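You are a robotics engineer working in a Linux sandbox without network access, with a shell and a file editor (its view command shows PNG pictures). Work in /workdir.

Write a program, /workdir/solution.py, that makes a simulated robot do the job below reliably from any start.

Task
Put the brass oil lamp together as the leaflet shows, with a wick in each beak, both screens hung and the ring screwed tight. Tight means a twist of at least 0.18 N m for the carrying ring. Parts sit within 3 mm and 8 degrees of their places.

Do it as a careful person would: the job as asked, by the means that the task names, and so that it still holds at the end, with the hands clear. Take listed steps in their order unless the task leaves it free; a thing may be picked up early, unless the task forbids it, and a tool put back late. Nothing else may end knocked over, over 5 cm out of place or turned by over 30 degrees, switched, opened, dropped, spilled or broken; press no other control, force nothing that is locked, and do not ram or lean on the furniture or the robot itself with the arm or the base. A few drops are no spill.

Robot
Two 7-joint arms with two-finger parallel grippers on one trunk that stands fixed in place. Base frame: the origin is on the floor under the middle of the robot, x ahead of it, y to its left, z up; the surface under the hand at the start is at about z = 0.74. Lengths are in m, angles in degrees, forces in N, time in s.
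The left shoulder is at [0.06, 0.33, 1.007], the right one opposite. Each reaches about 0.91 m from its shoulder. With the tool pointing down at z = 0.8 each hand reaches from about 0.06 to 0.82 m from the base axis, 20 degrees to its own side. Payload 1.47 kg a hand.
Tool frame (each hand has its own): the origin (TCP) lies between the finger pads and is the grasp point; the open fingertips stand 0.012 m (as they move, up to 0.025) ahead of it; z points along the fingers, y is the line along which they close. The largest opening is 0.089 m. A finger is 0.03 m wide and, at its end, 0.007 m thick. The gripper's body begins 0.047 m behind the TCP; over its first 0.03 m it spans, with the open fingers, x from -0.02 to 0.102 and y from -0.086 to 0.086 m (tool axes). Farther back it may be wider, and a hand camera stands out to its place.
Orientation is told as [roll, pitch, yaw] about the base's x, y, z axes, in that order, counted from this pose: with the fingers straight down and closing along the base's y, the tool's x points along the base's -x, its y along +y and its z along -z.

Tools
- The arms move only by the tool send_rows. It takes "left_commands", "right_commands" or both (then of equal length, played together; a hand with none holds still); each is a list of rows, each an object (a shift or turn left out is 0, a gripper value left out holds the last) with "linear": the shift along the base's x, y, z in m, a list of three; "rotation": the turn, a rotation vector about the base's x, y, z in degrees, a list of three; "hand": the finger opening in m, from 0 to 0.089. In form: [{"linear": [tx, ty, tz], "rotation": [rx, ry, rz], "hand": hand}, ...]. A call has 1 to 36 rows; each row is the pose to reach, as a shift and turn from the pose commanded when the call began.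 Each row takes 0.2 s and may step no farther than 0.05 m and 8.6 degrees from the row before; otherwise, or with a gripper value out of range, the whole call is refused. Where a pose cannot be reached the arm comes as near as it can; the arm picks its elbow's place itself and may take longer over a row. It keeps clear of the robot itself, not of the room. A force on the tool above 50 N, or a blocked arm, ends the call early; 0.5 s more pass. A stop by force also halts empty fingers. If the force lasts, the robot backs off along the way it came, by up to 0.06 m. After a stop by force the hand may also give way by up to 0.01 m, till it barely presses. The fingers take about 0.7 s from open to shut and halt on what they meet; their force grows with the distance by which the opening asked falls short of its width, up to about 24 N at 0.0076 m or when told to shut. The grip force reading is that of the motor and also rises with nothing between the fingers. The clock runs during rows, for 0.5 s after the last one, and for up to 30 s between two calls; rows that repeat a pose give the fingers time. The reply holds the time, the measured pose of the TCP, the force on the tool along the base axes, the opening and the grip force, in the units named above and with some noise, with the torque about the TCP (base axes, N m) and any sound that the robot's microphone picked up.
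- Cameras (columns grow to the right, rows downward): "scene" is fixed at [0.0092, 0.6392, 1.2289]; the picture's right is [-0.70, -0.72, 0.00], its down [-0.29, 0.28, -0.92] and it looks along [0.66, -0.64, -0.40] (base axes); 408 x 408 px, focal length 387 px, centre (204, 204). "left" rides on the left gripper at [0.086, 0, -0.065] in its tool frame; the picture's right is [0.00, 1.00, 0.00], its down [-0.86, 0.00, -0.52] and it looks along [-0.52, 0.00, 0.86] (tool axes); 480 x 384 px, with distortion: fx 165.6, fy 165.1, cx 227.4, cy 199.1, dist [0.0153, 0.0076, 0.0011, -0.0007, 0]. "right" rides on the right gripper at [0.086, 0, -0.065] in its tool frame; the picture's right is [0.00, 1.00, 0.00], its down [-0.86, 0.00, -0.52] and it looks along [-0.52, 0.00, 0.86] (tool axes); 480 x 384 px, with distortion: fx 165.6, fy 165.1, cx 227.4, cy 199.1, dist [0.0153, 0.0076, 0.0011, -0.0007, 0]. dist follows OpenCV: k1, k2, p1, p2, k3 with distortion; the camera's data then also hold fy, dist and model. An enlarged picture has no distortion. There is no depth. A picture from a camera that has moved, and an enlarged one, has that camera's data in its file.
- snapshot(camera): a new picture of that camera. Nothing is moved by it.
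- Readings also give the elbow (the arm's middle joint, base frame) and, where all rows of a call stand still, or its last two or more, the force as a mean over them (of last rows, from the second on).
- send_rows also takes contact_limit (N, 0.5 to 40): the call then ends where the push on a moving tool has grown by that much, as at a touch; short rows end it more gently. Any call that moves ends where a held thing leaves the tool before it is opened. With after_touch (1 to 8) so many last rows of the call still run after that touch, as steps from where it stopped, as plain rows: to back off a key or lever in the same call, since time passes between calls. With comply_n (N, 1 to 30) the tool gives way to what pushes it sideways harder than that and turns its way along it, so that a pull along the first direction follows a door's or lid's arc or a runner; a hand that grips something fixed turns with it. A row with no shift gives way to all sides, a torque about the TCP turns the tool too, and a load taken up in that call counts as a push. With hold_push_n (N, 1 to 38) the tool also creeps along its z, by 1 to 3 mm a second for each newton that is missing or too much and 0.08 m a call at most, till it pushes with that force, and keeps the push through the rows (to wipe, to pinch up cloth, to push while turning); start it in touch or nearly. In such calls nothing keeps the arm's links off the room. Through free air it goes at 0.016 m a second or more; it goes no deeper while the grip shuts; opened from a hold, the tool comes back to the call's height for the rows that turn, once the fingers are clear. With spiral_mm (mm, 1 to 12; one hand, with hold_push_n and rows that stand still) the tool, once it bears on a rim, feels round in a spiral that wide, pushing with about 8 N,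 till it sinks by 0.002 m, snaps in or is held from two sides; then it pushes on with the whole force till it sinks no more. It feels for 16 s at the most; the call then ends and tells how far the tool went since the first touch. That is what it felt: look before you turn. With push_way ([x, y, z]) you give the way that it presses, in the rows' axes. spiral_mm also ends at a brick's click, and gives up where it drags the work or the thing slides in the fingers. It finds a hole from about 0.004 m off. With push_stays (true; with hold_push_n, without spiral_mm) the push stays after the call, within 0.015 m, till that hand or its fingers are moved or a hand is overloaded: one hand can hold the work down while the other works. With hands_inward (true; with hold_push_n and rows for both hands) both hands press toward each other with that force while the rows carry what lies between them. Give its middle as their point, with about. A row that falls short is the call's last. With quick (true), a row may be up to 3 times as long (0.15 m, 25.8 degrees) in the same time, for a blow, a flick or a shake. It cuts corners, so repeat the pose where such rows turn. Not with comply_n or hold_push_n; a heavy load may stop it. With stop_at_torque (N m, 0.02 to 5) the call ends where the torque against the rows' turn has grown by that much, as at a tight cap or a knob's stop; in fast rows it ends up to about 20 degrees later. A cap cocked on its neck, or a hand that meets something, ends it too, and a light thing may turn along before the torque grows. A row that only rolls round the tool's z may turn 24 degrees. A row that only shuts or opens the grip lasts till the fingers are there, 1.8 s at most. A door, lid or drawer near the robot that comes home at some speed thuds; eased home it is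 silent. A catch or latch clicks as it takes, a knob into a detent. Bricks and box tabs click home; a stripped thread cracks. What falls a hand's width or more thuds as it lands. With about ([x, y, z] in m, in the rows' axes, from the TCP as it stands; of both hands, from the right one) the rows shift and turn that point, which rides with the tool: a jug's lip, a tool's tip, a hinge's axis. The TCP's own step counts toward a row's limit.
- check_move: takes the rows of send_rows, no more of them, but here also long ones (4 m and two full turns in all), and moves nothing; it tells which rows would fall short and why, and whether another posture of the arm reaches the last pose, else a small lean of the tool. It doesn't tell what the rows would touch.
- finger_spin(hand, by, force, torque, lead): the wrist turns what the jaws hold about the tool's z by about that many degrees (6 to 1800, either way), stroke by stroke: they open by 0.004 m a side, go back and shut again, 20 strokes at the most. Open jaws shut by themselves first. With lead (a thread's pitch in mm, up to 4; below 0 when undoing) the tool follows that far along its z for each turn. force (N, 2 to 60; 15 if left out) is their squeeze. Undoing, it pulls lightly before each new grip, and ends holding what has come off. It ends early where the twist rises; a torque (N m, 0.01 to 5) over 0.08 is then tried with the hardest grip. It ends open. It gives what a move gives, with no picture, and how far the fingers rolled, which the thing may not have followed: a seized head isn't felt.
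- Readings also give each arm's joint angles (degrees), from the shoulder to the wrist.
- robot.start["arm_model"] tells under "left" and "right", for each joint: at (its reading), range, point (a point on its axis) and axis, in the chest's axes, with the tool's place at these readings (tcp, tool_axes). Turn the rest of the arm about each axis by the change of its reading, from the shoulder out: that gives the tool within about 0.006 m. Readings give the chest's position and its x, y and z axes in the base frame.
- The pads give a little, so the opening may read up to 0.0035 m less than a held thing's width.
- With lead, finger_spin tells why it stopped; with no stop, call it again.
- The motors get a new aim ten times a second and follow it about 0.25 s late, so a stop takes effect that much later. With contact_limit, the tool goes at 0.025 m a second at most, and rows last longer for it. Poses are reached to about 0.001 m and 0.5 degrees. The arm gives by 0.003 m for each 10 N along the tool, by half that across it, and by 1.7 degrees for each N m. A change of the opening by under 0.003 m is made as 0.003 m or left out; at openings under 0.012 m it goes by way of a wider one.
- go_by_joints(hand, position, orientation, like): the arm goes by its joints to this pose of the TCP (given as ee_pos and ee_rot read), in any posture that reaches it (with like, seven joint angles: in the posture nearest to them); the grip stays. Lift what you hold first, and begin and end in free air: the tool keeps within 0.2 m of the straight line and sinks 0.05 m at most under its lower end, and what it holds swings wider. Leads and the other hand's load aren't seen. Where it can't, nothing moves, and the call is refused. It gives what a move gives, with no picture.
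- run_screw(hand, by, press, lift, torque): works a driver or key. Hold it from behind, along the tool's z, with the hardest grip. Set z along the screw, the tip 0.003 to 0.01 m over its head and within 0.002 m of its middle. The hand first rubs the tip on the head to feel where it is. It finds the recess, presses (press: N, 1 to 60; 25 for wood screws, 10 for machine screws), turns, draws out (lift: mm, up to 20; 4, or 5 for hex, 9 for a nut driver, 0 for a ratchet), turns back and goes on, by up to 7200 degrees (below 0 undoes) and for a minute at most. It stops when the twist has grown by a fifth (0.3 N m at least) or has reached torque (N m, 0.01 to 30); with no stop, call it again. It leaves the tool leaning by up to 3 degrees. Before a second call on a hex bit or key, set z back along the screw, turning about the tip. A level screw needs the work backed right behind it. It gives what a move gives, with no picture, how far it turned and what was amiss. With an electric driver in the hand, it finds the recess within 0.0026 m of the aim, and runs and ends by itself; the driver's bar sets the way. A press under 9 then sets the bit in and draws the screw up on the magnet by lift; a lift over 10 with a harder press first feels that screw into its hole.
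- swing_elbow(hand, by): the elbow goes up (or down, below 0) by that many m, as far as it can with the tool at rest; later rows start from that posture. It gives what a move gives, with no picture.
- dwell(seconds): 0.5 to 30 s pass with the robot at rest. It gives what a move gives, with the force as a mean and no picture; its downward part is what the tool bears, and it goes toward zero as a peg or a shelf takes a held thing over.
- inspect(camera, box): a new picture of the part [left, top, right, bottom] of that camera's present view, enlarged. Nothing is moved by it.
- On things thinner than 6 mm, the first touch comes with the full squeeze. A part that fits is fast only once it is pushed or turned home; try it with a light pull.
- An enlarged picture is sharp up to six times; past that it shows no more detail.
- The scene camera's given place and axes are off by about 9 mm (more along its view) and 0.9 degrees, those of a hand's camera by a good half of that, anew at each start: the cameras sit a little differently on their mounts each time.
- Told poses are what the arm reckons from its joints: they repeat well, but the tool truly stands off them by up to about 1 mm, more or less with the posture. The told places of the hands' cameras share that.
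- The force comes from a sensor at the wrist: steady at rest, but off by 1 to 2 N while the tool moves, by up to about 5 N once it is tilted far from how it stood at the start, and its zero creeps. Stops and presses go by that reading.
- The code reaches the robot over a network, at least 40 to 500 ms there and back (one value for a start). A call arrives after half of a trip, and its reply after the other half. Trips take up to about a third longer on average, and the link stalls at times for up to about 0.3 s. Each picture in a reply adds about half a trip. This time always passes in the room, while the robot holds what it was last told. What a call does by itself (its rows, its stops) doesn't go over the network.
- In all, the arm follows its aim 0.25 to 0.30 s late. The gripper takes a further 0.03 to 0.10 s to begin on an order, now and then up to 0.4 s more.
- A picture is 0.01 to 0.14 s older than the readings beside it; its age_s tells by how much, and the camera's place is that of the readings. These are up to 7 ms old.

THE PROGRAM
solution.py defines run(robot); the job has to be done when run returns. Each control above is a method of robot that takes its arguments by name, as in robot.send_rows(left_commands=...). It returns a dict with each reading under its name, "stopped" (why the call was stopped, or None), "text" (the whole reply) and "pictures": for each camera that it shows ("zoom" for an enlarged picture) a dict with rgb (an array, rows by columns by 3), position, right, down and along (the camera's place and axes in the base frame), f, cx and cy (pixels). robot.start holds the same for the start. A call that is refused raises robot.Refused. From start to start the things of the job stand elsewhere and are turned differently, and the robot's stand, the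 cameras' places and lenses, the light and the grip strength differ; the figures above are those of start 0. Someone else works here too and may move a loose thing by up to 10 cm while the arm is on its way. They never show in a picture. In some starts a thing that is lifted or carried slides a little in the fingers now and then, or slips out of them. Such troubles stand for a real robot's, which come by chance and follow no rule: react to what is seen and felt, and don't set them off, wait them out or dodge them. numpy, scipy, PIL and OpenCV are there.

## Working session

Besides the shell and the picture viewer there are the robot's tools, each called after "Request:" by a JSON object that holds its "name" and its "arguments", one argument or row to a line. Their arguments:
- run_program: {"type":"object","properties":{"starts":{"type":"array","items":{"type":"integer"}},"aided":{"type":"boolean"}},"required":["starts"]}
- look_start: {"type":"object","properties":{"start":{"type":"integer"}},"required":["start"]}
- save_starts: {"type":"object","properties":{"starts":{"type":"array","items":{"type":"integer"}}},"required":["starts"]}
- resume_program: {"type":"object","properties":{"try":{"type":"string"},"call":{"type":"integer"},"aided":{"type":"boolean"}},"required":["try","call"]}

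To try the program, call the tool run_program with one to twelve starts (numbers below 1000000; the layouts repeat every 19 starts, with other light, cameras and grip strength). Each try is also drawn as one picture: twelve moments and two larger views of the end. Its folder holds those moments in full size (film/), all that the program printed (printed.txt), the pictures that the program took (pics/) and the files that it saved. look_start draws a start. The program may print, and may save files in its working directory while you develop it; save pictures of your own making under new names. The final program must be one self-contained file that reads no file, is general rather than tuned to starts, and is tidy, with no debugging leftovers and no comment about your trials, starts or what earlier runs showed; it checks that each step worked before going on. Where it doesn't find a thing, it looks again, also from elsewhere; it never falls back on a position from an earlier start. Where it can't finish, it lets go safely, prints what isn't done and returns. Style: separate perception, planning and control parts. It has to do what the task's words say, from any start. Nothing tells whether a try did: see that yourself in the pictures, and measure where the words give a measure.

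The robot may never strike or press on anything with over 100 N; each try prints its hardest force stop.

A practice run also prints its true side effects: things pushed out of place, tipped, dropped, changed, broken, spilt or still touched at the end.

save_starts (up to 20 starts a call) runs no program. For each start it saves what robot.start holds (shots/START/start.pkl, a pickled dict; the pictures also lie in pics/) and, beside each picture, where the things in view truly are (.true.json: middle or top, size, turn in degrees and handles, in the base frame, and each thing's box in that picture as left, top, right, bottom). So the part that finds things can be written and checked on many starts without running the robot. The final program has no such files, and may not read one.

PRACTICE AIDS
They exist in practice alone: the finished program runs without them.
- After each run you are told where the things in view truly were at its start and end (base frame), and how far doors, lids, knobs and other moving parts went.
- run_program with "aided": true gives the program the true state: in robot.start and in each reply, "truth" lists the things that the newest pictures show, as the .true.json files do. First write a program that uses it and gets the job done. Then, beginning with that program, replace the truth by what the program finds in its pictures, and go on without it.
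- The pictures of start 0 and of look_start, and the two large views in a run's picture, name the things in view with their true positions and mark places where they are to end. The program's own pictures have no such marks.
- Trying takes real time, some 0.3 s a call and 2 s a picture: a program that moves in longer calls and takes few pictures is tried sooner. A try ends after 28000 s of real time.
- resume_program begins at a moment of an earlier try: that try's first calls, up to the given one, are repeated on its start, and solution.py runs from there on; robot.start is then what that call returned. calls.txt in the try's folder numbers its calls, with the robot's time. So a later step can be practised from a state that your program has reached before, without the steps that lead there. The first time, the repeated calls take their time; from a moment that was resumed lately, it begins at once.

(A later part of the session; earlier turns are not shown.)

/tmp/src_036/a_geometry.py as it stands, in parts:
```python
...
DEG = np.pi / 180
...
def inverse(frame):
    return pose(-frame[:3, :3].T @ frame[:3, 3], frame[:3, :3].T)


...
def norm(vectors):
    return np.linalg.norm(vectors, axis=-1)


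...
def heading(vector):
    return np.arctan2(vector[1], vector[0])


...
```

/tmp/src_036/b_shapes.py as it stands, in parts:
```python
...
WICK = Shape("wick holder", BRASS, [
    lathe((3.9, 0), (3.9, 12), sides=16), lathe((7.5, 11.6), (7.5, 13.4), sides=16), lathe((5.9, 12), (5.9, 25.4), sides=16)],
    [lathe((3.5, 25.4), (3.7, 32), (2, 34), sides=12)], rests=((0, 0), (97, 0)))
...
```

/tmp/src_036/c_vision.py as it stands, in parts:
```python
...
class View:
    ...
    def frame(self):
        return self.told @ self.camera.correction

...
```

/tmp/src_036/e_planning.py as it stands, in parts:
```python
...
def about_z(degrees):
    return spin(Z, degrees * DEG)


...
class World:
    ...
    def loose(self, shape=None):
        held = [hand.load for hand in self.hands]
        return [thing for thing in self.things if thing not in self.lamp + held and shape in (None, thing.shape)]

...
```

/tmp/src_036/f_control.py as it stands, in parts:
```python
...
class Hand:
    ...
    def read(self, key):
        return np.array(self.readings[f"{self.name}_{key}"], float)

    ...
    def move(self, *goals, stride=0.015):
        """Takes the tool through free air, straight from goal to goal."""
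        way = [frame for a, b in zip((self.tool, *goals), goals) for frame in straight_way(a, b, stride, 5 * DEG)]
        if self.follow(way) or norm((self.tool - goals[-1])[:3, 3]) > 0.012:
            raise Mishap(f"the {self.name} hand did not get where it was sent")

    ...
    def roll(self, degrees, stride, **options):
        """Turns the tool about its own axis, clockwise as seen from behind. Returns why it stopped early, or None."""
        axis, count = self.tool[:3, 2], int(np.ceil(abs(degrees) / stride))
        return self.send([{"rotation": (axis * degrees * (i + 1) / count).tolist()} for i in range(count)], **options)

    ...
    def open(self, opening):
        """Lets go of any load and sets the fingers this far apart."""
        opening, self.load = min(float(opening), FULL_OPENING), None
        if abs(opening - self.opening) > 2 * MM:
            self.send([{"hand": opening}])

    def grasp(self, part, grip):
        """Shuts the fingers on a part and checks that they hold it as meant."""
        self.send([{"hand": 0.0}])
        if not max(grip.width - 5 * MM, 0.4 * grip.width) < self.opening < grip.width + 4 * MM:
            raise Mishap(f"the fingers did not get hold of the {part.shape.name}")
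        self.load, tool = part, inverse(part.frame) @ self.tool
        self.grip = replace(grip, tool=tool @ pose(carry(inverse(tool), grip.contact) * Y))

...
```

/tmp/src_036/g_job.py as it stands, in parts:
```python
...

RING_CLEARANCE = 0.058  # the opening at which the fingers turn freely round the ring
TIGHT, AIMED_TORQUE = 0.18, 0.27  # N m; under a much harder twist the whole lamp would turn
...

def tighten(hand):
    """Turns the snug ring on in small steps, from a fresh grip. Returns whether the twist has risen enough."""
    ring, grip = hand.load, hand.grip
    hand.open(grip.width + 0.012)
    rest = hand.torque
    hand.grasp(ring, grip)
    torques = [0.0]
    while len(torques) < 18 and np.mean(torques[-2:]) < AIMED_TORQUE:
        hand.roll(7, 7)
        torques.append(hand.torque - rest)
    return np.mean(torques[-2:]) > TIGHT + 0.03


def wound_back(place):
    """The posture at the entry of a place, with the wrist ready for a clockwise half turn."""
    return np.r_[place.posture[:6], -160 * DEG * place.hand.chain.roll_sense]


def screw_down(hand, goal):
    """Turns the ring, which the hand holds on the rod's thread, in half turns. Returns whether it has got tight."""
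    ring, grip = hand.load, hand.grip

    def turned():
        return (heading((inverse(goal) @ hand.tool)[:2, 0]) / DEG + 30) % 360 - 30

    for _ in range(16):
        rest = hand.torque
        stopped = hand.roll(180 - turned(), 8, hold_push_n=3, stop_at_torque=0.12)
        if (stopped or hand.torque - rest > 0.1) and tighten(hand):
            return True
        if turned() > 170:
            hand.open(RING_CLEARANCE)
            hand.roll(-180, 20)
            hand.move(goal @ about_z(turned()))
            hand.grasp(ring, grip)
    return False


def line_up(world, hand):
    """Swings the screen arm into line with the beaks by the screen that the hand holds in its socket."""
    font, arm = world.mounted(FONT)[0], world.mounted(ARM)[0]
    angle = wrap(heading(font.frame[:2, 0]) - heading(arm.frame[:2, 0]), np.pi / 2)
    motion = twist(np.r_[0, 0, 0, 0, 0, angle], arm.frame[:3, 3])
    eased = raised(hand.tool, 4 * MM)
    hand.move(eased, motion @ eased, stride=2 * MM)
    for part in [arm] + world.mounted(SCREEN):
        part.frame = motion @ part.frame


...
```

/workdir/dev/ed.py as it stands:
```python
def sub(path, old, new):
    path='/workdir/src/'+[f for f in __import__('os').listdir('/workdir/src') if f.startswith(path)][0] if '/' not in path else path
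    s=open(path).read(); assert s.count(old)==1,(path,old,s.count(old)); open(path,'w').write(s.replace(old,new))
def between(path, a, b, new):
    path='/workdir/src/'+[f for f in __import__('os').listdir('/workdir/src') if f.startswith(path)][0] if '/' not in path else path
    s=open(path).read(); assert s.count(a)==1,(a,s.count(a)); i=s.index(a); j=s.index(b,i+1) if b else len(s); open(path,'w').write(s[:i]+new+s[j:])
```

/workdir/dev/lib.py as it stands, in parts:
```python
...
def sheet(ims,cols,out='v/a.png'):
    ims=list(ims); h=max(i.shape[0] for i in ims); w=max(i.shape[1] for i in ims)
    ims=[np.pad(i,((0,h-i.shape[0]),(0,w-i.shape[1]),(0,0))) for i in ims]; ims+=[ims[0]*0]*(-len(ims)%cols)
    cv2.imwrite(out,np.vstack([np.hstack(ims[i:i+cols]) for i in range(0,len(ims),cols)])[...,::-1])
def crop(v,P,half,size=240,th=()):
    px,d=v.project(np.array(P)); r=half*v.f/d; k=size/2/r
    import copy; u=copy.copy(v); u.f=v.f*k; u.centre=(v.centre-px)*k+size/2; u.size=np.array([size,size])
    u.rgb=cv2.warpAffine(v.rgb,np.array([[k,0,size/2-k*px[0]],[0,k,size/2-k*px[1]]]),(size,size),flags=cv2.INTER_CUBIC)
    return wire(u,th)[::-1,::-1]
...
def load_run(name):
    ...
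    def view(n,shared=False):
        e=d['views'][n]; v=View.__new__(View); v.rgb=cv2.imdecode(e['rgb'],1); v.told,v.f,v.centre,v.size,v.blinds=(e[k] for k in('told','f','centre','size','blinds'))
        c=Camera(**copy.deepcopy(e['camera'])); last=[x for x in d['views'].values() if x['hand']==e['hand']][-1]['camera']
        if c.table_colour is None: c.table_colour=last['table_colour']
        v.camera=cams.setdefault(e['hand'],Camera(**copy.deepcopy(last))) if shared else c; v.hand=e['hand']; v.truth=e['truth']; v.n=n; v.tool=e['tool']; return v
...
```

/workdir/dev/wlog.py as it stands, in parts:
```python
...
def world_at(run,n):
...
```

```bash
cd /workdir; cat > /tmp/b.py <<'E'
import glob,re
n=0
for f in sorted(glob.glob('runs/0[23]*/log.txt')):
    L=open(f).read().split('\n'); on=False; F=[]; th=[]; turns=0
    for i,l in enumerate(L):
        if l.startswith('SCREW_DOWN'): on=True
        elif l.startswith('LAMP') or l.startswith('MISHAP'): 
            if on: mv=l
            on=False
        if on:
            if 'heard' in l: th.append((L[i-1][:8],l.strip()))
            if 'stop_at_torque' in l:
                m=re.search(r'F\[(.*?)\]',l); v=[float(x) for x in m.group(1).split()]; F.append(round((v[0]**2+v[1]**2)**.5,1))
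    if F: print(f[5:-8],F,th,mv[:70]); n+=1
print(n)
E
python3 /tmp/b.py | tail -75
```

```text
021_start5 [2.3, 4.6, 4.0, 2.2, 3.4, 2.7, 2.7, 0.6] [] LAMP#94 | foot [-0.7  0.6] | font -0.3 | arm -0.3 
021_start7 [0.4, 3.5, 2.9, 3.7, 2.4, 3.0, 3.1, 3.0, 1.9] [] LAMP#67 | foot [ 0.6 -0.2] | font -0.8 | arm -0.8 
021_start9 [5.3, 4.3, 2.4, 1.8, 1.6, 1.8, 1.3, 0.5] [] LAMP#79 | foot [0.5 0.8] | font 0.9 | arm 0.6 
022_start10 [5.6, 2.8, 0.5, 0.3, 2.6, 2.7, 1.9, 0.8] [] LAMP#70 | foot [-0.2  0.3] | font -0.0 | arm -0.4 
022_start18 [3.5, 3.2, 3.5, 5.9, 1.1, 5.0, 4.4, 0.7] [] LAMP#76 | foot [ 1.3 -0.2] | font -0.7 | arm -0.7 
022_start6 [2.6, 1.0, 3.9, 2.7, 2.9, 1.8, 2.6, 1.5] [] LAMP#103 | foot [-0.2  0.2] | font -0.5 | arm -0.4 
022_start8 [3.6, 1.8, 4.0, 2.6, 0.8, 1.6, 1.7, 0.5] [] LAMP#67 | foot [-0.1 -0.1] | font -0.4 | arm 0.5 
023_start11 [4.7, 5.7, 5.2, 5.6, 5.7, 5.6, 5.5, 2.8] [] LAMP#70 | foot [0.5 0.1] | font -1.4 | arm -1.3 
023_start13 [2.1, 1.4, 1.0, 0.6, 0.6, 2.5, 2.2, 0.9] [] LAMP#70 | foot [ 0.3 -0.2] | font -0.6 | arm 0.6 
023_start14 [1.4, 4.5, 3.5, 1.2, 3.9, 2.5, 2.3, 1.5] [] LAMP#73 | foot [-0.3 -0.5] | font -0.6 | arm -0.5 
024_start15 [0.7, 1.5, 2.8, 2.4, 1.6, 1.6, 1.1, 0.9] [] LAMP#87 | foot [0.2 0.2] | font -0.4 | arm -0.3 
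024_start16 [5.3, 3.4, 4.1, 3.5, 3.1, 2.5, 3.0, 2.6] [] LAMP#104 | foot [-0.9 -1.2] | font -0.6 | arm -0.5 
025_start0 [1.2, 2.3, 3.5, 1.1, 3.1, 5.0, 1.6, 4.2] [] LAMP#96 | foot [ 0.6 -0.1] | font -0.3 | arm -0.6 
025_start17 [3.2, 4.0, 3.5, 4.7, 1.5, 2.8, 3.2, 1.3] [] LAMP#94 | foot [-0.2 -0.1] | font -0.8 | arm -0.8 
026_start1 [5.8, 4.2, 1.2, 0.7, 3.1, 1.5, 1.3, 1.3] [] LAMP#141 | foot [ 0.1 -0.5] | font -0.6 | arm -0.3 
027_start20 [0.2, 4.5, 4.8, 4.7, 3.6, 4.9, 3.8, 0.4] [] LAMP#109 | foot [ 0.8 -1.4] | font -1.0 | arm -0.7 
027_start28 [2.1, 5.8, 5.6, 4.6, 3.8, 4.2, 6.0, 4.8] [] LAMP#69 | foot [0. 0.] | font 0.0 | arm 0.0 NO LAMP
027_start31 [5.3, 4.1, 4.2, 5.9, 4.2, 1.3, 3.9, 1.6] [] LAMP#82 | foot [ 0.6 -0.3] | font -0.3 | arm -0.3 
027_start37 [5.5, 4.7, 2.3, 0.6, 5.7, 2.6, 4.6, 1.4] [] LAMP#83 | foot [-0.1  0.6] | font -0.7 | arm -0.4 
030_start23 [5.2, 5.8, 5.4, 5.8, 4.7, 4.7, 4.7, 3.5] [] LAMP#73 | foot [-2.9 -0.4] | font -2.7 | arm -1.7 
030_start25 [4.0, 4.3, 1.9, 3.8, 2.6, 1.4, 3.1, 0.3] [] LAMP#78 | foot [0.9 0.6] | font 0.0 | arm -0.3 
031_start42 [4.4, 4.6, 4.2, 5.2, 4.8, 4.1, 3.9, 0.7] [] LAMP#73 | foot [0.1 1. ] | font -0.4 | arm 1.2 
031_start56 [1.6, 2.8, 0.8, 3.5, 1.5, 3.8, 1.7, 0.2] [] LAMP#89 | foot [0.1 0.2] | font -0.4 | arm -0.3 
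031_start63 [2.9, 4.7, 4.3, 2.4, 6.6, 3.5, 3.3, 1.1] [] LAMP#89 | foot [-1.9  0.3] | font -0.9 | arm -0.8 
031_start66 [5.5, 3.5, 3.6, 0.8, 3.0, 1.9, 2.8, 0.8] [] LAMP#64 | foot [-0.1 -0. ] | font -0.5 | arm -0.3 
031_start67 [5.1, 5.9, 4.6, 3.6, 3.6, 5.4, 2.0, 2.0] [] LAMP#81 | foot [ 0.2 -0.8] | font -0.5 | arm -0.1 
031_start68 [2.4, 4.2, 6.0, 3.8, 6.0, 5.3, 5.0, 1.4] [] LAMP#70 | foot [ 0.5 -0.9] | font -1.0 | arm 0.4 
031_start69 [4.9, 3.8, 2.3, 2.1, 4.6, 2.0, 2.6, 1.6, 1.2] [] LAMP#98 | foot [-0.6  0.5] | font 0.0 | arm 0.1 
031_start71 [4.3, 5.3, 3.6, 4.0, 5.8, 4.9, 5.5, 3.4, 0.6] [] LAMP#67 | foot [ 0.4 -0.2] | font -0.9 | arm -0.7 
031_start72 [5.0, 2.1, 3.7, 0.8, 2.9, 2.4, 2.8, 1.1] [] LAMP#72 | foot [-0.7 -0.6] | font -0.5 | arm -0.6 
031_start73 [1.0, 3.6, 3.8, 2.2, 1.3, 4.8, 3.5, 2.7] [] LAMP#73 | foot [-0.  -0.2] | font -0.4 | arm 0.2 
033_start77 [2.7, 1.4, 1.5, 2.0, 1.7, 0.7, 1.1, 0.2] [] LAMP#70 | foot [-0.1  0.4] | font -0.3 | arm -0.3 
033_start78 [1.1, 1.6, 1.3, 2.5, 0.3, 1.2, 3.5, 0.7] [] LAMP#84 | foot [ 0.3 -0.6] | font -0.4 | arm -0.4 
033_start79 [5.7, 1.6, 2.1, 2.0, 1.8, 1.3, 4.5, 1.1] [] LAMP#80 | foot [-0.3  0.1] | font -1.0 | arm -0.6 
033_start81 [5.7, 6.4, 5.8, 6.3, 5.2, 5.2, 6.2, 5.8, 3.8] [] LAMP#95 | foot [2.1 6.8] | font -10.5 | arm -9.5 
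033_start83 [1.3, 4.9, 2.2, 1.6, 2.3, 2.9, 2.4, 1.0] [] LAMP#116 | foot [-0.2 -0.2] | font -0.5 | arm 0.2 
033_start84 [3.6, 2.8, 1.8, 3.7, 2.5, 1.4, 0.9, 3.7] [] LAMP#98 | foot [-0.7 -0.6] | font -0.4 | arm 0.2 
033_start92 [3.3, 3.3, 5.4, 4.1, 3.7, 1.8, 2.1, 0.5] [] LAMP#104 | foot [-0.6  0.2] | font -0.7 | arm -0.4 
033_start94 [5.7, 5.8, 2.8, 4.5, 5.4, 3.5, 5.4, 0.9] [] LAMP#76 | foot [-0.1  0.3] | font -0.5 | arm -0.3 
034_start70 [2.8, 0.9, 0.6, 2.7, 3.5, 2.3, 3.4, 0.1] [] LAMP#73 | foot [0.1 0.6] | font -0.3 | arm -0.3 
034_start74 [4.6, 4.2, 3.1, 3.6, 0.4, 1.5, 2.2, 2.3] [] LAMP#78 | foot [-0.  -1.3] | font -0.4 | arm 0.7 
034_start76 [3.5, 2.9, 3.6, 3.4, 4.4, 2.9, 3.8, 1.4] [] LAMP#83 | foot [-0.4  0.4] | font -0.5 | arm -1.1 
034_start80 [4.1, 3.1, 4.0, 5.8, 2.9, 4.9, 2.0, 1.2] [] LAMP#74 | foot [-0.1  0.9] | font 0.2 | arm 1.0 
034_start82 [3.4, 4.7, 0.6, 3.1, 2.9, 0.7, 0.3, 2.2] [] LAMP#70 | foot [-0.4 -1.2] | font -0.3 | arm -0.1 
034_start85 [2.6, 4.8, 2.3, 4.8, 4.1, 0.7, 1.1, 0.4] [] LAMP#64 | foot [-0.5 -0.4] | font -0.3 | arm 0.1 
034_start86 [3.2, 4.5, 3.8, 4.8, 2.0, 2.2, 1.8, 0.4] [] LAMP#93 | foot [ 0.5 -0.2] | font -0.4 | arm -0.4 
034_start87 [3.8, 6.2, 5.6, 6.0, 6.1, 5.5, 4.6, 1.2] [] LAMP#67 | foot [ 0.4 -0.3] | font -0.5 | arm -0.1 
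034_start88 [4.6, 5.7, 3.7, 4.7, 4.9, 3.3, 4.1, 1.7] [] LAMP#67 | foot [ 0.5 -0.2] | font -0.9 | arm -0.6 
034_start90 [5.0, 3.0, 3.1, 4.1, 4.6, 1.3, 3.1, 1.0] [] LAMP#71 | foot [0.2 0. ] | font -0.2 | arm -0.3 
034_start91 [1.7, 5.2, 3.8, 3.1, 3.5, 3.1, 1.0, 1.1] [] LAMP#79 | foot [-0.1 -1.4] | font -0.1 | arm -0.4 
034_start93 [5.0, 0.5, 5.4, 0.8, 2.3, 5.8, 2.4, 1.8] [] LAMP#99 | foot [-0.  -0.4] | font -0.4 | arm -0.1 
035_start112 [5.1, 3.7, 6.0, 4.8, 3.0, 6.3, 4.8, 5.3, 1.4] [] LAMP#109 | foot [0.4 0.6] | font -0.4 | arm -0.8 
035_start113 [3.7, 5.0, 5.6, 3.8, 5.4, 5.8, 5.6, 3.1, 1.3] [] LAMP#78 | foot [1.2 1.3] | font -0.1 | arm -1.0 
035_start131 [4.6, 4.5, 3.1, 3.3, 3.7, 2.9, 4.6, 0.2, 0.9] [] LAMP#73 | foot [ 0.3 -0.3] | font -0.3 | arm -0.5 
035_start132 [3.5, 2.4, 3.1, 1.7, 2.2, 2.8, 2.8, 1.6, 0.9] [] LAMP#82 | foot [-0.3  0.1] | font -0.4 | arm -0.5 
035_start150 [2.8, 4.5, 2.8, 3.0, 4.2, 2.8, 2.1, 1.8, 0.4] [] LAMP#109 | foot [ 0.5 -1.1] | font -0.4 | arm -0.3 
035_start151 [2.4, 4.1, 2.6, 2.4, 4.4, 3.4, 2.5, 4.4, 1.2] [] LAMP#100 | foot [ 1.2 -0.8] | font -0.6 | arm -0.8 
036_start100 [3.1, 4.8, 3.1, 2.6, 1.8, 0.9, 2.2, 0.8] [] LAMP#102 | foot [0.2 0.8] | font 0.1 | arm -0.0 
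036_start101 [3.0, 4.4, 2.1, 3.5, 4.0, 3.1, 4.2, 0.6] [] LAMP#289 | foot [-1.   0.1] | font -0.3 | arm 0.1 
036_start102 [3.3, 4.4, 4.4, 4.9, 4.7, 5.1, 4.7, 5.7, 0.3] [('  445 t8', '>> heard: thud')] LAMP#80 | foot [-0.2  3.7] | font -5.4 | arm -5.5 
036_start105 [2.9, 2.4, 1.3, 2.4, 4.1, 4.9, 3.0, 2.0] [] LAMP#137 | foot [-0.  -0.8] | font -0.1 | arm 0.1 
036_start95 [1.5, 0.9, 1.0, 2.6, 4.6, 2.4, 1.2, 1.8, 1.5] [] LAMP#142 | foot [-0.2 -1.3] | font -0.2 | arm -0.8 
036_start96 [4.2, 5.3, 5.6, 5.5, 5.4, 5.0, 4.1, 3.6] [] LAMP#113 | foot [ 1.1 -1. ] | font -1.6 | arm -1.5 
036_start99 [2.3, 3.0, 6.6, 1.3, 3.6, 3.4, 4.3, 0.7] [] LAMP#158 | foot [-0.4  0.4] | font 0.2 | arm -0.3 
64
```

```bash
cd /workdir; cat > /tmp/b.py <<'E'
import glob,re,numpy as np
vec=lambda s:np.array([float(x) for x in s.split()])
R=[]
for f in sorted(glob.glob('runs/0[23]*/log.txt')):
    L=open(f).read().split('\n'); on=False; F=[]; d=np.zeros(3); D=[]; P0=None
    for i,l in enumerate(L):
        if l.startswith('PUT_ON') and not F: d=np.zeros(3)
        if l.startswith('LOCATE') and ' ring d' in l and not F: d+=vec(re.search(r'ring d\[(.*?)\]',l).group(1))
        if l.startswith('SCREW_DOWN'): on=True
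        elif l.startswith('LAMP') or l.startswith('MISHAP'): on=False
        if on and 'stop_at_torque' in l and 'STOP' not in l:
            v=vec(re.search(r'F\[(.*?)\]',l).group(1)); F.append(np.hypot(*v[:2]))
            D.append((vec(re.search(r'P\[(.*?)\]',l).group(1))-vec(re.search(r'P\[(.*?)\]',L[i-1] if 'P[' in L[i-1] else L[i-2]).group(1)))[:2])
    if F: R.append((abs(d[0]),np.mean(F),np.linalg.norm(np.mean(D,0)),d[1],f[5:-8]))
for r in sorted(R): print('%.1f F%.1f D%.1f dy%.1f %s'%r)
E
python3 /tmp/b.py
```

```text
0.1 F3.5 D0.6 dy0.4 036_start99
0.2 F3.0 D0.8 dy-0.2 036_start105
0.2 F2.8 D0.5 dy0.4 031_start72
0.3 F2.7 D0.1 dy-0.4 033_start79
0.3 F2.7 D1.5 dy1.0 034_start74
0.3 F4.9 D0.8 dy0.4 035_start112
0.3 F1.7 D0.1 dy-0.9 033_start78
0.3 F2.3 D0.3 dy-0.2 031_start56
0.3 F2.5 D0.4 dy1.2 035_start132
0.3 F2.9 D0.2 dy0.7 031_start73
0.3 F3.0 D0.5 dy0.9 034_start93
0.4 F2.6 D0.3 dy-0.5 036_start100
0.4 F3.3 D0.1 dy-0.2 035_start151
0.4 F4.7 D1.0 dy-0.4 031_start68
0.5 F4.4 D1.2 dy1.0 034_start88
0.5 F2.4 D0.4 dy-0.9 026_start1
0.5 F3.5 D2.2 dy1.2 034_start76
0.5 F3.8 D1.5 dy0.8 034_start80
0.5 F4.3 D1.1 dy0.1 031_start67
0.5 F4.6 D1.9 dy-0.1 027_start28
0.5 F5.2 D3.0 dy0.8 030_start23
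0.6 F2.9 D0.2 dy-0.1 034_start85
0.6 F4.5 D0.6 dy0.4 031_start42
0.6 F5.4 D1.7 dy-0.4 023_start11
0.6 F2.0 D0.4 dy0.6 036_start95
0.6 F2.3 D0.7 dy0.3 022_start8
0.6 F3.0 D0.9 dy0.7 035_start150
0.6 F3.0 D0.0 dy1.0 031_start69
0.7 F2.6 D0.1 dy0.7 021_start9
0.7 F4.6 D1.1 dy0.2 031_start71
0.7 F3.8 D1.3 dy-0.9 027_start20
0.7 F4.0 D1.3 dy-0.7 031_start63
0.8 F2.7 D0.1 dy0.6 025_start0
0.8 F3.3 D1.2 dy0.6 025_start17
0.8 F3.4 D0.3 dy0.8 034_start90
0.9 F2.5 D1.1 dy0.3 022_start6
0.9 F1.6 D0.1 dy0.7 033_start77
0.9 F1.7 D0.3 dy1.5 024_start15
0.9 F2.5 D0.1 dy1.1 033_start83
0.9 F2.6 D0.1 dy0.1 033_start84
0.9 F3.4 D0.1 dy-0.1 024_start16
0.9 F3.2 D1.5 dy-0.2 034_start86
1.0 F2.8 D0.2 dy0.5 023_start14
1.0 F3.0 D1.1 dy1.4 031_start66
1.0 F3.0 D1.4 dy-0.3 030_start25
1.0 F4.8 D1.7 dy-0.2 036_start96
1.0 F5.4 D1.1 dy0.7 034_start87
1.1 F2.1 D0.1 dy1.3 034_start70
1.1 F3.1 D0.9 dy0.5 034_start91
1.1 F3.8 D1.0 dy0.4 022_start18
1.1 F4.1 D1.4 dy0.6 027_start31
1.1 F4.7 D1.8 dy0.6 033_start94
1.2 F3.4 D1.0 dy0.2 033_start92
1.2 F2.3 D0.1 dy0.0 022_start10
1.3 F2.8 D0.2 dy-0.1 021_start7
1.3 F1.4 D1.3 dy-0.8 023_start13
1.3 F3.4 D0.8 dy0.0 035_start131
1.3 F3.5 D0.4 dy0.8 036_start101
1.6 F4.7 D1.6 dy-1.1 036_start102
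1.9 F2.3 D0.2 dy0.6 034_start82
2.1 F4.8 D1.4 dy-2.1 035_start113
2.5 F3.1 D1.2 dy-1.3 021_start5
3.4 F3.7 D1.9 dy-0.9 027_start37
4.7 F5.8 D1.9 dy0.9 033_start81
```

```bash
cd /workdir; ls runs/036_start102/film; sed -n 440,447p runs/036_start102/calls.txt | cut -c1-200; cat dev/mkexp.sh; ls dev
```

```text
00_0s.png
01_73s.png
02_118s.png
03_189s.png
04_274s.png
05_426s.png
06_586s.png
07_849s.png
08_995s.png
09_1228s.png
10_1435s.png
11_1752s.png
440 861.6 s send_rows
441 863.3 s send_rows
442 866.0 s send_rows
443 867.0 s send_rows
444 868.3 s send_rows
445 874.4 s send_rows
446 876.7 s send_rows
447 879.2 s send_rows
#!/bin/bash
# mkexp.sh START exp.py : solution.py = src + model of START + exp.py (for resume experiments)
cd /workdir
python3 - "$1" > /tmp/model.py <<'PY'
import pickle,sys
st=pickle.load(open(f'/workdir/shots/{sys.argv[1]}/start.pkl','rb'))
print('_ST=',repr({k:st[k] for k in ('arm_model','chest position','chest axes')}))
PY
cat $(ls src/*.py | LC_ALL=C sort) /tmp/model.py $2 > solution.py; python3 -m py_compile solution.py; rm -rf __pycache__
base.py
drops.py
e1.py
e2.py
ed.py
exp_fall.py
exp_fall2.py
exp_self.py
held.py
kin0.py
lg.sh
lib.py
mfit.py
mkexp.sh
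models.txt
ov.py
ring.py
scene0.pkl
scene1.pkl
scene10.pkl
scene11.pkl
scene12.pkl
scene13.pkl
scene14.pkl
scene15.pkl
scene16.pkl
scene17.pkl
scene18.pkl
scene2.pkl
scene3.pkl
scene4.pkl
scene5.pkl
scene6.pkl
scene7.pkl
scene8.pkl
scene9.pkl
slid.py
slips.py
slips.sh
t1.py
t2.py
t3.py
t4.py
t5.py
tfall.py
tfind.py
tfirst.py
tleaf.py
tplan.py
tr.py
trest.py
truth.py
tseat.py
tslide.py
tturn.py
wlog.py
wrap.py
xb.sh
xbot.py
```

```bash
cd /workdir; cat > /tmp/e.py <<'E'

def run(robot):
    def show(r):
        t=robot.inspect(camera="right",box=[0,0,480,384])["truth"]
        print(np.round(np.array(r["left_ee_pos"])*1000,1), r["left_ee_rot"], r["left_ft_force"], r["left_wrist_torque"], r["stopped"], [l for l in r["text"].split("\n") if "heard" in l])
        print("    ",[(x["name"][-4:],x["centre"],x.get("tilt")) for x in t if "centre" in x and x["name"] in("wick holder","lamp foot","carrying ring","oil font")])
    show(robot.start)
    for k in range(6):
        show(robot.send_rows(left_commands=[{"rotation":[0,0,-7.5*(i+1)]} for i in range(4)],hold_push_n=3,stop_at_torque=0.12))
E
dev/mkexp.sh 7 /tmp/e.py
```

```text
(no output)
```

Request:
{"name": "resume_program", "arguments": {
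  "try": "036_start102",
  "call": 444,
  "aided": true
}}

```text
start 102: the program ran to its end; ended at 880 s after 13 calls; force stops 0; side effects: ol ring is still touched; picture: runs/037_start102/film.png
truly, at the start (base frame, m): lamp foot middle [0.657, 0.02, 0.844], turned -83.0 degrees; lamp baluster middle [0.441, 0.202, 0.759], turned 80.0 degrees; drip dish middle [0.62, 0.214, 0.75], turned -86.0 degrees; brass bead middle [0.403, 0.044, 0.75], turned 55.0 degrees; oil font middle [0.467, 0.372, 0.755], turned -74.0 degrees; wick holder middle [0.371, -0.255, 0.757], turned 144.0 degrees; wick holder middle [0.66, -0.416, 0.757], turned -177.0 degrees; wick holder middle [0.544, -0.418, 0.757], turned 76.0 degrees; wick holder middle [0.357, -0.349, 0.757], turned 37.0 degrees; domed cover middle [0.768, 0.344, 0.753], turned 62.0 degrees; screen arm middle [0.605, -0.323, 0.751], turned -7.0 degrees; lamp screen middle [0.535, -0.156, 0.746], turned 40.0 degrees; lamp screen middle [0.383, -0.095, 0.746], turned 0.0 degrees; carrying ring middle [0.598, -0.4, 0.748], turned -15.0 degrees; wick stand middle [0.422, -0.25, 0.753], turned -90.0 degrees; screen rest middle [0.637, -0.2, 0.772], turned -90.0 degrees
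truly, at the end (base frame, m): lamp foot middle [0.502, 0.009, 0.845], turned -85.0 degrees; lamp baluster middle [0.502, 0.009, 0.799], turned 2.0 degrees; drip dish middle [0.502, 0.008, 0.828], turned 55.0 degrees; brass bead middle [0.502, 0.009, 0.848], turned 31.0 degrees; oil font middle [0.502, 0.009, 0.873], turned -52.0 degrees; wick holder middle [0.533, -0.031, 0.893], turned 130.0 degrees; wick holder middle [0.464, -0.022, 0.893], turned -132.0 degrees; wick holder middle [0.541, 0.039, 0.893], turned 128.0 degrees; wick holder middle [0.472, 0.047, 0.893], turned 160.0 degrees; domed cover middle [0.502, 0.009, 0.901], turned 24.0 degrees; screen arm middle [0.502, 0.009, 0.925], turned -52.0 degrees; lamp screen middle [0.55, -0.053, 0.916], turned -52.0 degrees; lamp screen middle [0.454, 0.07, 0.916], turned 128.0 degrees; carrying ring middle [0.502, 0.009, 0.965], turned -56.0 degrees; screen rest middle [0.637, -0.2, 0.772], turned -90.0 degrees; wick stand middle [0.422, -0.25, 0.753], turned -90.0 degrees
[ 502.3    8.8 1002.7] [0.4, -0.2, -56.0] [2.8, -0.7, 0.5] [0.09, 0.0, -0.06] None []
     [('foot', [0.502, 0.009, 0.844], 0), ('font', [0.502, 0.009, 0.873], 0), ('lder', [0.533, -0.031, 0.893], 0), ('lder', [0.464, -0.022, 0.893], 0), ('lder', [0.541, 0.039, 0.893], 0), ('lder', [0.471, 0.048, 0.893], 0), ('ring', [0.502, 0.009, 0.966], 0)]
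[ 501.8    8.7 1002.6] [0.5, -0.2, -86.1] [0.7, 1.3, 3.9] [0.08, 0.1, -0.02] None []
     [('foot', [0.502, 0.009, 0.844], 0), ('font', [0.502, 0.009, 0.873], 0), ('lder', [0.533, -0.031, 0.893], 0), ('lder', [0.464, -0.022, 0.893], 0), ('lder', [0.541, 0.039, 0.893], 0), ('lder', [0.471, 0.048, 0.893], 0), ('ring', [0.502, 0.009, 0.966], 0)]
[ 501.3    9.  1002.5] [0.4, -0.2, -116.2] [-2.0, 2.3, 3.4] [0.06, 0.03, -0.01] None []
     [('foot', [0.502, 0.009, 0.844], 0), ('font', [0.502, 0.009, 0.873], 0), ('lder', [0.533, -0.031, 0.893], 0), ('lder', [0.464, -0.022, 0.893], 0), ('lder', [0.541, 0.039, 0.893], 0), ('lder', [0.471, 0.047, 0.893], 0), ('ring', [0.502, 0.009, 0.966], 0)]
[ 501.     9.3 1002.4] [0.2, -0.2, -146.1] [-1.6, 2.6, 3.3] [0.08, 0.05, -0.01] None []
     [('foot', [0.502, 0.009, 0.844], 0), ('font', [0.502, 0.009, 0.873], 0), ('lder', [0.533, -0.031, 0.893], 0), ('lder', [0.464, -0.022, 0.893], 0), ('lder', [0.541, 0.039, 0.893], 0), ('lder', [0.471, 0.047, 0.893], 0), ('ring', [0.502, 0.009, 0.965], 0)]
[ 500.9    9.5 1002.3] [0.1, -0.3, -176.2] [-1.2, 2.6, 3.1] [0.1, -0.06, -0.02] None []
     [('foot', [0.502, 0.009, 0.844], 0), ('font', [0.502, 0.009, 0.873], 0), ('lder', [0.533, -0.031, 0.893], 0), ('lder', [0.464, -0.022, 0.893], 0), ('lder', [0.541, 0.039, 0.893], 0), ('lder', [0.471, 0.047, 0.893], 0), ('ring', [0.502, 0.009, 0.965], 0)]
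[ 501.2    9.8 1002.3] [0.1, -0.3, 153.8] [-2.9, 3.5, 2.9] [0.06, -0.05, -0.01] None []
     [('foot', [0.502, 0.009, 0.845], 0), ('font', [0.502, 0.009, 0.873], 0), ('lder', [0.533, -0.031, 0.893], 0), ('lder', [0.464, -0.023, 0.893], 0), ('lder', [0.541, 0.039, 0.893], 0), ('lder', [0.472, 0.047, 0.893], 0), ('ring', [0.502, 0.009, 0.965], 0)]
[ 501.5   10.  1002.2] [0.1, -0.3, 123.9] [-1.1, 4.5, 2.2] [0.01, -0.06, 0.06] None []
     [('foot', [0.502, 0.009, 0.845], 0), ('font', [0.502, 0.009, 0.873], 0), ('lder', [0.533, -0.031, 0.893], 0), ('lder', [0.464, -0.022, 0.893], 0), ('lder', [0.541, 0.039, 0.893], 0), ('lder', [0.472, 0.047, 0.893], 0), ('ring', [0.502, 0.009, 0.965], 0)]
```

```bash
cd /workdir; cat > /tmp/e.py <<'E'

def run(robot):
    R=dict(robot.start)
    def show(r,tag,look=True):
        R.update(r)
        print(tag,np.round(np.array(r["left_ee_pos"])*1000,1), r["left_ee_rot"][2], r["left_ft_force"], r["left_wrist_torque"][2], r["left_finger_gap"], r["stopped"], [l for l in r["text"].split("\n") if "heard" in l])
        if look:
            t=robot.inspect(camera="right",box=[0,0,480,384])["truth"]
            print("    ",[(x["name"][-4:],x["centre"],x.get("turn",x.get("turned",x.get("yaw"))),x.get("tilt")) for x in t if "centre" in x and x["name"] in("lamp foot","carrying ring")])
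    show(robot.start,"start"); P=np.array(R["left_ee_pos"])-[0,0,.003]
    for k in range(11):
        show(robot.send_rows(left_commands=[{"hand":0.0105}]),"loose",False)
        r=robot.send_rows(left_commands=[{"rotation":[0,0,-180*(i+1)/23]} for i in range(23)],stop_at_torque=0.1)
        show(r,"turn")
        if r["stopped"]: break
        robot.send_rows(left_commands=[{"hand":0.058}])
        R.update(robot.send_rows(left_commands=[{"rotation":[0,0,20*(i+1)]} for i in range(9)]))
        robot.send_rows(left_commands=[{"linear":(P-R["left_ee_pos"]).tolist()}])
E
dev/mkexp.sh 7 /tmp/e.py
```

```text
(no output)
```

Request:
{"name": "resume_program", "arguments": {
  "try": "036_start102",
  "call": 409,
  "aided": true
}}

```text
start 102: the program ran to its end; ended at 881 s after 52 calls; force stops 0; side effects: none; picture: runs/038_start102/film.png
truly, at the start (base frame, m): lamp foot middle [0.657, 0.02, 0.844], turned -83.0 degrees; lamp baluster middle [0.441, 0.202, 0.759], turned 80.0 degrees; drip dish middle [0.62, 0.214, 0.75], turned -86.0 degrees; brass bead middle [0.403, 0.044, 0.75], turned 55.0 degrees; oil font middle [0.467, 0.372, 0.755], turned -74.0 degrees; wick holder middle [0.371, -0.255, 0.757], turned 144.0 degrees; wick holder middle [0.66, -0.416, 0.757], turned -177.0 degrees; wick holder middle [0.544, -0.418, 0.757], turned 76.0 degrees; wick holder middle [0.357, -0.349, 0.757], turned 37.0 degrees; domed cover middle [0.768, 0.344, 0.753], turned 62.0 degrees; screen arm middle [0.605, -0.323, 0.751], turned -7.0 degrees; lamp screen middle [0.535, -0.156, 0.746], turned 40.0 degrees; lamp screen middle [0.383, -0.095, 0.746], turned 0.0 degrees; carrying ring middle [0.598, -0.4, 0.748], turned -15.0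 degrees; wick stand middle [0.422, -0.25, 0.753], turned -90.0 degrees; screen rest middle [0.637, -0.2, 0.772], turned -90.0 degrees
truly, at the end (base frame, m): lamp foot middle [0.502, 0.009, 0.844], turned -84.0 degrees; lamp baluster middle [0.502, 0.009, 0.799], turned 2.0 degrees; drip dish middle [0.502, 0.009, 0.828], turned 55.0 degrees; brass bead middle [0.501, 0.009, 0.848], turned 31.0 degrees; oil font middle [0.502, 0.009, 0.873], turned -51.0 degrees; wick holder middle [0.533, -0.03, 0.893], turned 130.0 degrees; wick holder middle [0.463, -0.022, 0.893], turned -132.0 degrees; wick holder middle [0.541, 0.04, 0.893], turned 128.0 degrees; wick holder middle [0.471, 0.048, 0.893], turned 160.0 degrees; domed cover middle [0.502, 0.009, 0.901], turned 24.0 degrees; screen arm middle [0.502, 0.01, 0.925], turned -52.0 degrees; lamp screen middle [0.55, -0.052, 0.916], turned -52.0 degrees; lamp screen middle [0.453, 0.071, 0.916], turned 128.0 degrees; carrying ring middle [0.502, 0.009, 0.965], turned -67.0 degrees; screen rest middle [0.637, -0.2, 0.772], turned -90.0 degrees; wick stand middle [0.422, -0.25, 0.753], turned -90.0 degrees
 [ 501.4   10.3 1006.3] -56.2 [0.0, 0.5, 0.6] -0.04 0.0067 stopped in row 2 (left hand): it sank and bears again, or is held from two sides; the commanded pose is now the measured one []
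     [('foot', [0.502, 0.009, 0.844], -84.0, 0), ('ring', [0.502, 0.009, 0.969], -56.0, 0)]
loose [ 501.4   10.3 1006.3] -56.2 [0.1, 0.1, 0.6] -0.04 0.0103 None []
turn [ 501.7   10.  1006. ] 123.7 [0.1, -0.1, 0.7] -0.02 0.0108 None []
     [('foot', [0.502, 0.009, 0.844], -84.0, 0), ('ring', [0.502, 0.009, 0.969], 131.0, 0)]
loose [ 501.2   10.3 1003. ] -56.3 [0.2, 0.2, 0.4] -0.03 0.01 None []
turn [ 501.1   10.5 1003. ] 123.7 [0.4, 0.3, 0.7] 0.0 0.0103 None []
     [('foot', [0.502, 0.009, 0.844], -84.0, 0), ('ring', [0.502, 0.009, 0.968], -50.0, 0)]
loose [ 501.7    9.8 1002.8] -56.4 [0.6, 0.1, 0.5] -0.03 0.01 None []
turn [ 501.4   10.1 1002.4] 123.8 [0.1, 0.0, 0.7] -0.01 0.0103 None []
     [('foot', [0.502, 0.009, 0.844], -84.0, 0), ('ring', [0.502, 0.009, 0.968], 130.0, 0)]
loose [ 501.4   10.3 1003.5] -56.2 [0.7, 0.3, 0.6] -0.03 0.0103 None []
turn [ 501.6   10.3 1003. ] 123.8 [0.1, 0.1, 0.8] -0.02 0.0108 None []
     [('foot', [0.502, 0.009, 0.844], -84.0, 0), ('ring', [0.502, 0.009, 0.967], -49.0, 0)]
loose [ 501.1   10.  1003.3] -56.1 [0.7, 0.1, 0.7] -0.03 0.0108 None []
turn [ 501.3   10.2 1003. ] 123.6 [0.1, 0.7, 0.8] -0.01 0.0112 None []
     [('foot', [0.502, 0.009, 0.844], -84.0, 0), ('ring', [0.502, 0.009, 0.967], 132.0, 0)]
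loose [ 501.3   10.2 1003.1] -56.4 [0.9, -0.1, 0.6] -0.04 0.0108 None []
turn [ 501.4   10.2 1003.3] 123.6 [0.0, -0.3, 0.6] -0.01 0.0108 None []
     [('foot', [0.502, 0.009, 0.844], -84.0, 0), ('ring', [0.502, 0.009, 0.966], -49.0, 0)]
loose [ 501.4   10.4 1003. ] -56.4 [-0.6, -0.6, 0.7] -0.03 0.0103 None []
turn [ 501.5   10.2 1003.2] 123.9 [-0.1, -0.8, 0.9] -0.01 0.0108 None []
     [('foot', [0.502, 0.009, 0.844], -84.0, 0), ('ring', [0.502, 0.009, 0.966], 131.0, 0)]
loose [ 501.3   10.4 1002.7] -56.2 [-0.5, -0.4, 0.5] -0.04 0.0103 None []
turn [ 501.2   10.5 1002.4] 123.6 [0.4, 0.2, 0.6] -0.05 0.0067 None []
     [('foot', [0.502, 0.009, 0.844], -84.0, 0), ('ring', [0.502, 0.009, 0.965], -56.0, 0)]
loose [ 501.8   10.8 1002.9] -56.4 [0.1, -0.2, 0.6] -0.04 0.01 None []
turn [ 502.    10.9 1003. ] -68.4 [0.1, -0.2, 0.5] -0.04 0.01 stopped in row 4 (left hand): the torque grew by the amount asked; the commanded pose is now the measured one []
     [('foot', [0.502, 0.009, 0.844], -84.0, 0), ('ring', [0.502, 0.009, 0.965], -67.0, 0)]
```

```bash
cd /workdir; export OMP_NUM_THREADS=1 OPENBLAS_NUM_THREADS=1; cat dev/ed.py; cat > /tmp/p.py <<'E'
exec(open('/workdir/dev/ed.py').read())
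sub('g_','RING_CLEARANCE = 0.058  # the opening at which the fingers turn freely round the ring','RING_CLEARANCE, RING_PLAY = 0.058, 0.0105  # openings at which the fingers pass round the ring, and lead it loosely')
between('g_','def tighten(hand):','def wound_back','''def tighten(hand, ring, grip):
    """Turns the snug ring on in small steps, from a fresh grip. Returns whether the twist has risen enough."""
    hand.open(grip.width + 0.012)
    rest, ring.frame = hand.torque, hand.tool @ inverse(grip.tool)
    hand.grasp(ring, grip)
    torques = [0.0]
    while len(torques) < 18 and np.mean(torques[-2:]) < AIMED_TORQUE:
        hand.roll(7, 7)
        torques.append(hand.torque - rest)
    return np.mean(torques[-2:]) > TIGHT + 0.03


''')
between('g_','def screw_down(hand, goal):','def line_up','''def screw_down(hand, goal):
    """Turns the ring, which the hand holds on the rod's thread, in half turns. Returns whether it has got tight.

    Once the thread has taken, the fingers leave the ring some play: in a firm grip it would rock the lamp.
    """
    ring, grip = hand.load, hand.grip

    def turned():
        return (heading((inverse(goal) @ hand.tool)[:2, 0]) / DEG + 30) % 360 - 30

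    hand.roll(40, 8, hold_push_n=3, stop_at_torque=0.12)
    for _ in range(14):
        hand.open(RING_PLAY)
        rest = hand.torque
        stopped = hand.roll(180 - turned(), 8, stop_at_torque=0.12)
        if (stopped or hand.torque - rest > 0.1) and tighten(hand, ring, grip):
            return True
        if turned() > 170:
            hand.open(RING_CLEARANCE)
            hand.roll(-180, 20)
            hand.move(goal @ about_z(turned()))
    return False


''')
E
python3 /tmp/p.py; grep -n "def screw_down" -A32 src/g_job.py | head -5
cat > /tmp/a.py <<'E'
exec(open('/workdir/dev/wlog.py').read())
ims=[]
for run in('036_start103','036_start106'):
    w=world_at(run,10**6); d,view,cams=load_run(run)
    part=w.loose(WICK)[0]; print(run,w.table,part.middle,part.frame[:3,2],w.site)
    for t in w.loose(): print('  ',t.shape.name,t.middle,np.degrees(heading(t.frame[:2,0])).round())
    r=[e for e in d['log'] if e['kind']=='rest'][-1]
    for n in r['views']: ims.append(crop(view(n),part.middle,.045,300))
sheet(ims,4)
E
python3 /tmp/a.py
```

```text
def sub(path, old, new):
    path='/workdir/src/'+[f for f in __import__('os').listdir('/workdir/src') if f.startswith(path)][0] if '/' not in path else path
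    s=open(path).read(); assert s.count(old)==1,(path,old,s.count(old)); open(path,'w').write(s.replace(old,new))
def between(path, a, b, new):
    path='/workdir/src/'+[f for f in __import__('os').listdir('/workdir/src') if f.startswith(path)][0] if '/' not in path else path
    s=open(path).read(); assert s.count(a)==1,(a,s.count(a)); i=s.index(a); j=s.index(b,i+1) if b else len(s); open(path,'w').write(s[:i]+new+s[j:])
314:def screw_down(hand, goal):
315-    """Turns the ring, which the hand holds on the rod's thread, in half turns. Returns whether it has got tight.
316-
317-    Once the thread has taken, the fingers leave the ring some play: in a firm grip it would rock the lamp.
318-    """
036_start103 Table(front=np.float64(0.3860000000000003), back=np.float64(1.106000000000001), right=np.float64(-0.6919999999999997), left=np.float64(0.5040000000000013), top=0.74) [ 0.74 -0.24  0.75] [-0.33 -0.94 -0.13] [0.5  0.05 0.74]
   wick stand [ 0.47 -0.35  0.75] 90.0
   screen rest [ 0.69 -0.3   0.77] 90.0
   cover [0.71 0.21 0.75] -12.0
   screen arm [ 0.49 -0.16  0.75] 37.0
   screen [ 0.75 -0.4   0.75] 56.0
   screen [ 0.64 -0.2   0.75] -1.0
   carrying ring [ 0.59 -0.34  0.75] 23.0
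   leaflet [ 0.94 -0.42  0.87] -11.0
   wick holder [ 0.74 -0.24  0.75] -109.0
036_start106 Table(front=np.float64(0.34200000000000025), back=np.float64(1.050000000000001), right=np.float64(-0.7159999999999997), left=np.float64(0.5120000000000013), top=0.74) [ 0.43 -0.25  0.75] [-0.99 -0.09 -0.13] [0.42 0.02 0.74]
   wick stand [ 0.42 -0.35  0.75] 89.0
   screen rest [ 0.57 -0.23  0.77] 108.0
   cover [ 0.77 -0.05  0.75] -0.0
   screen arm [ 0.63 -0.39  0.75] 61.0
   screen [ 0.51 -0.17  0.75] -150.0
   screen [ 0.52 -0.24  0.76] 17.0
   carrying ring [ 0.69 -0.12  0.75] -83.0
   leaflet [ 0.88 -0.35  0.87] -14.0
   wick holder [ 0.43 -0.25  0.75] -175.0
```

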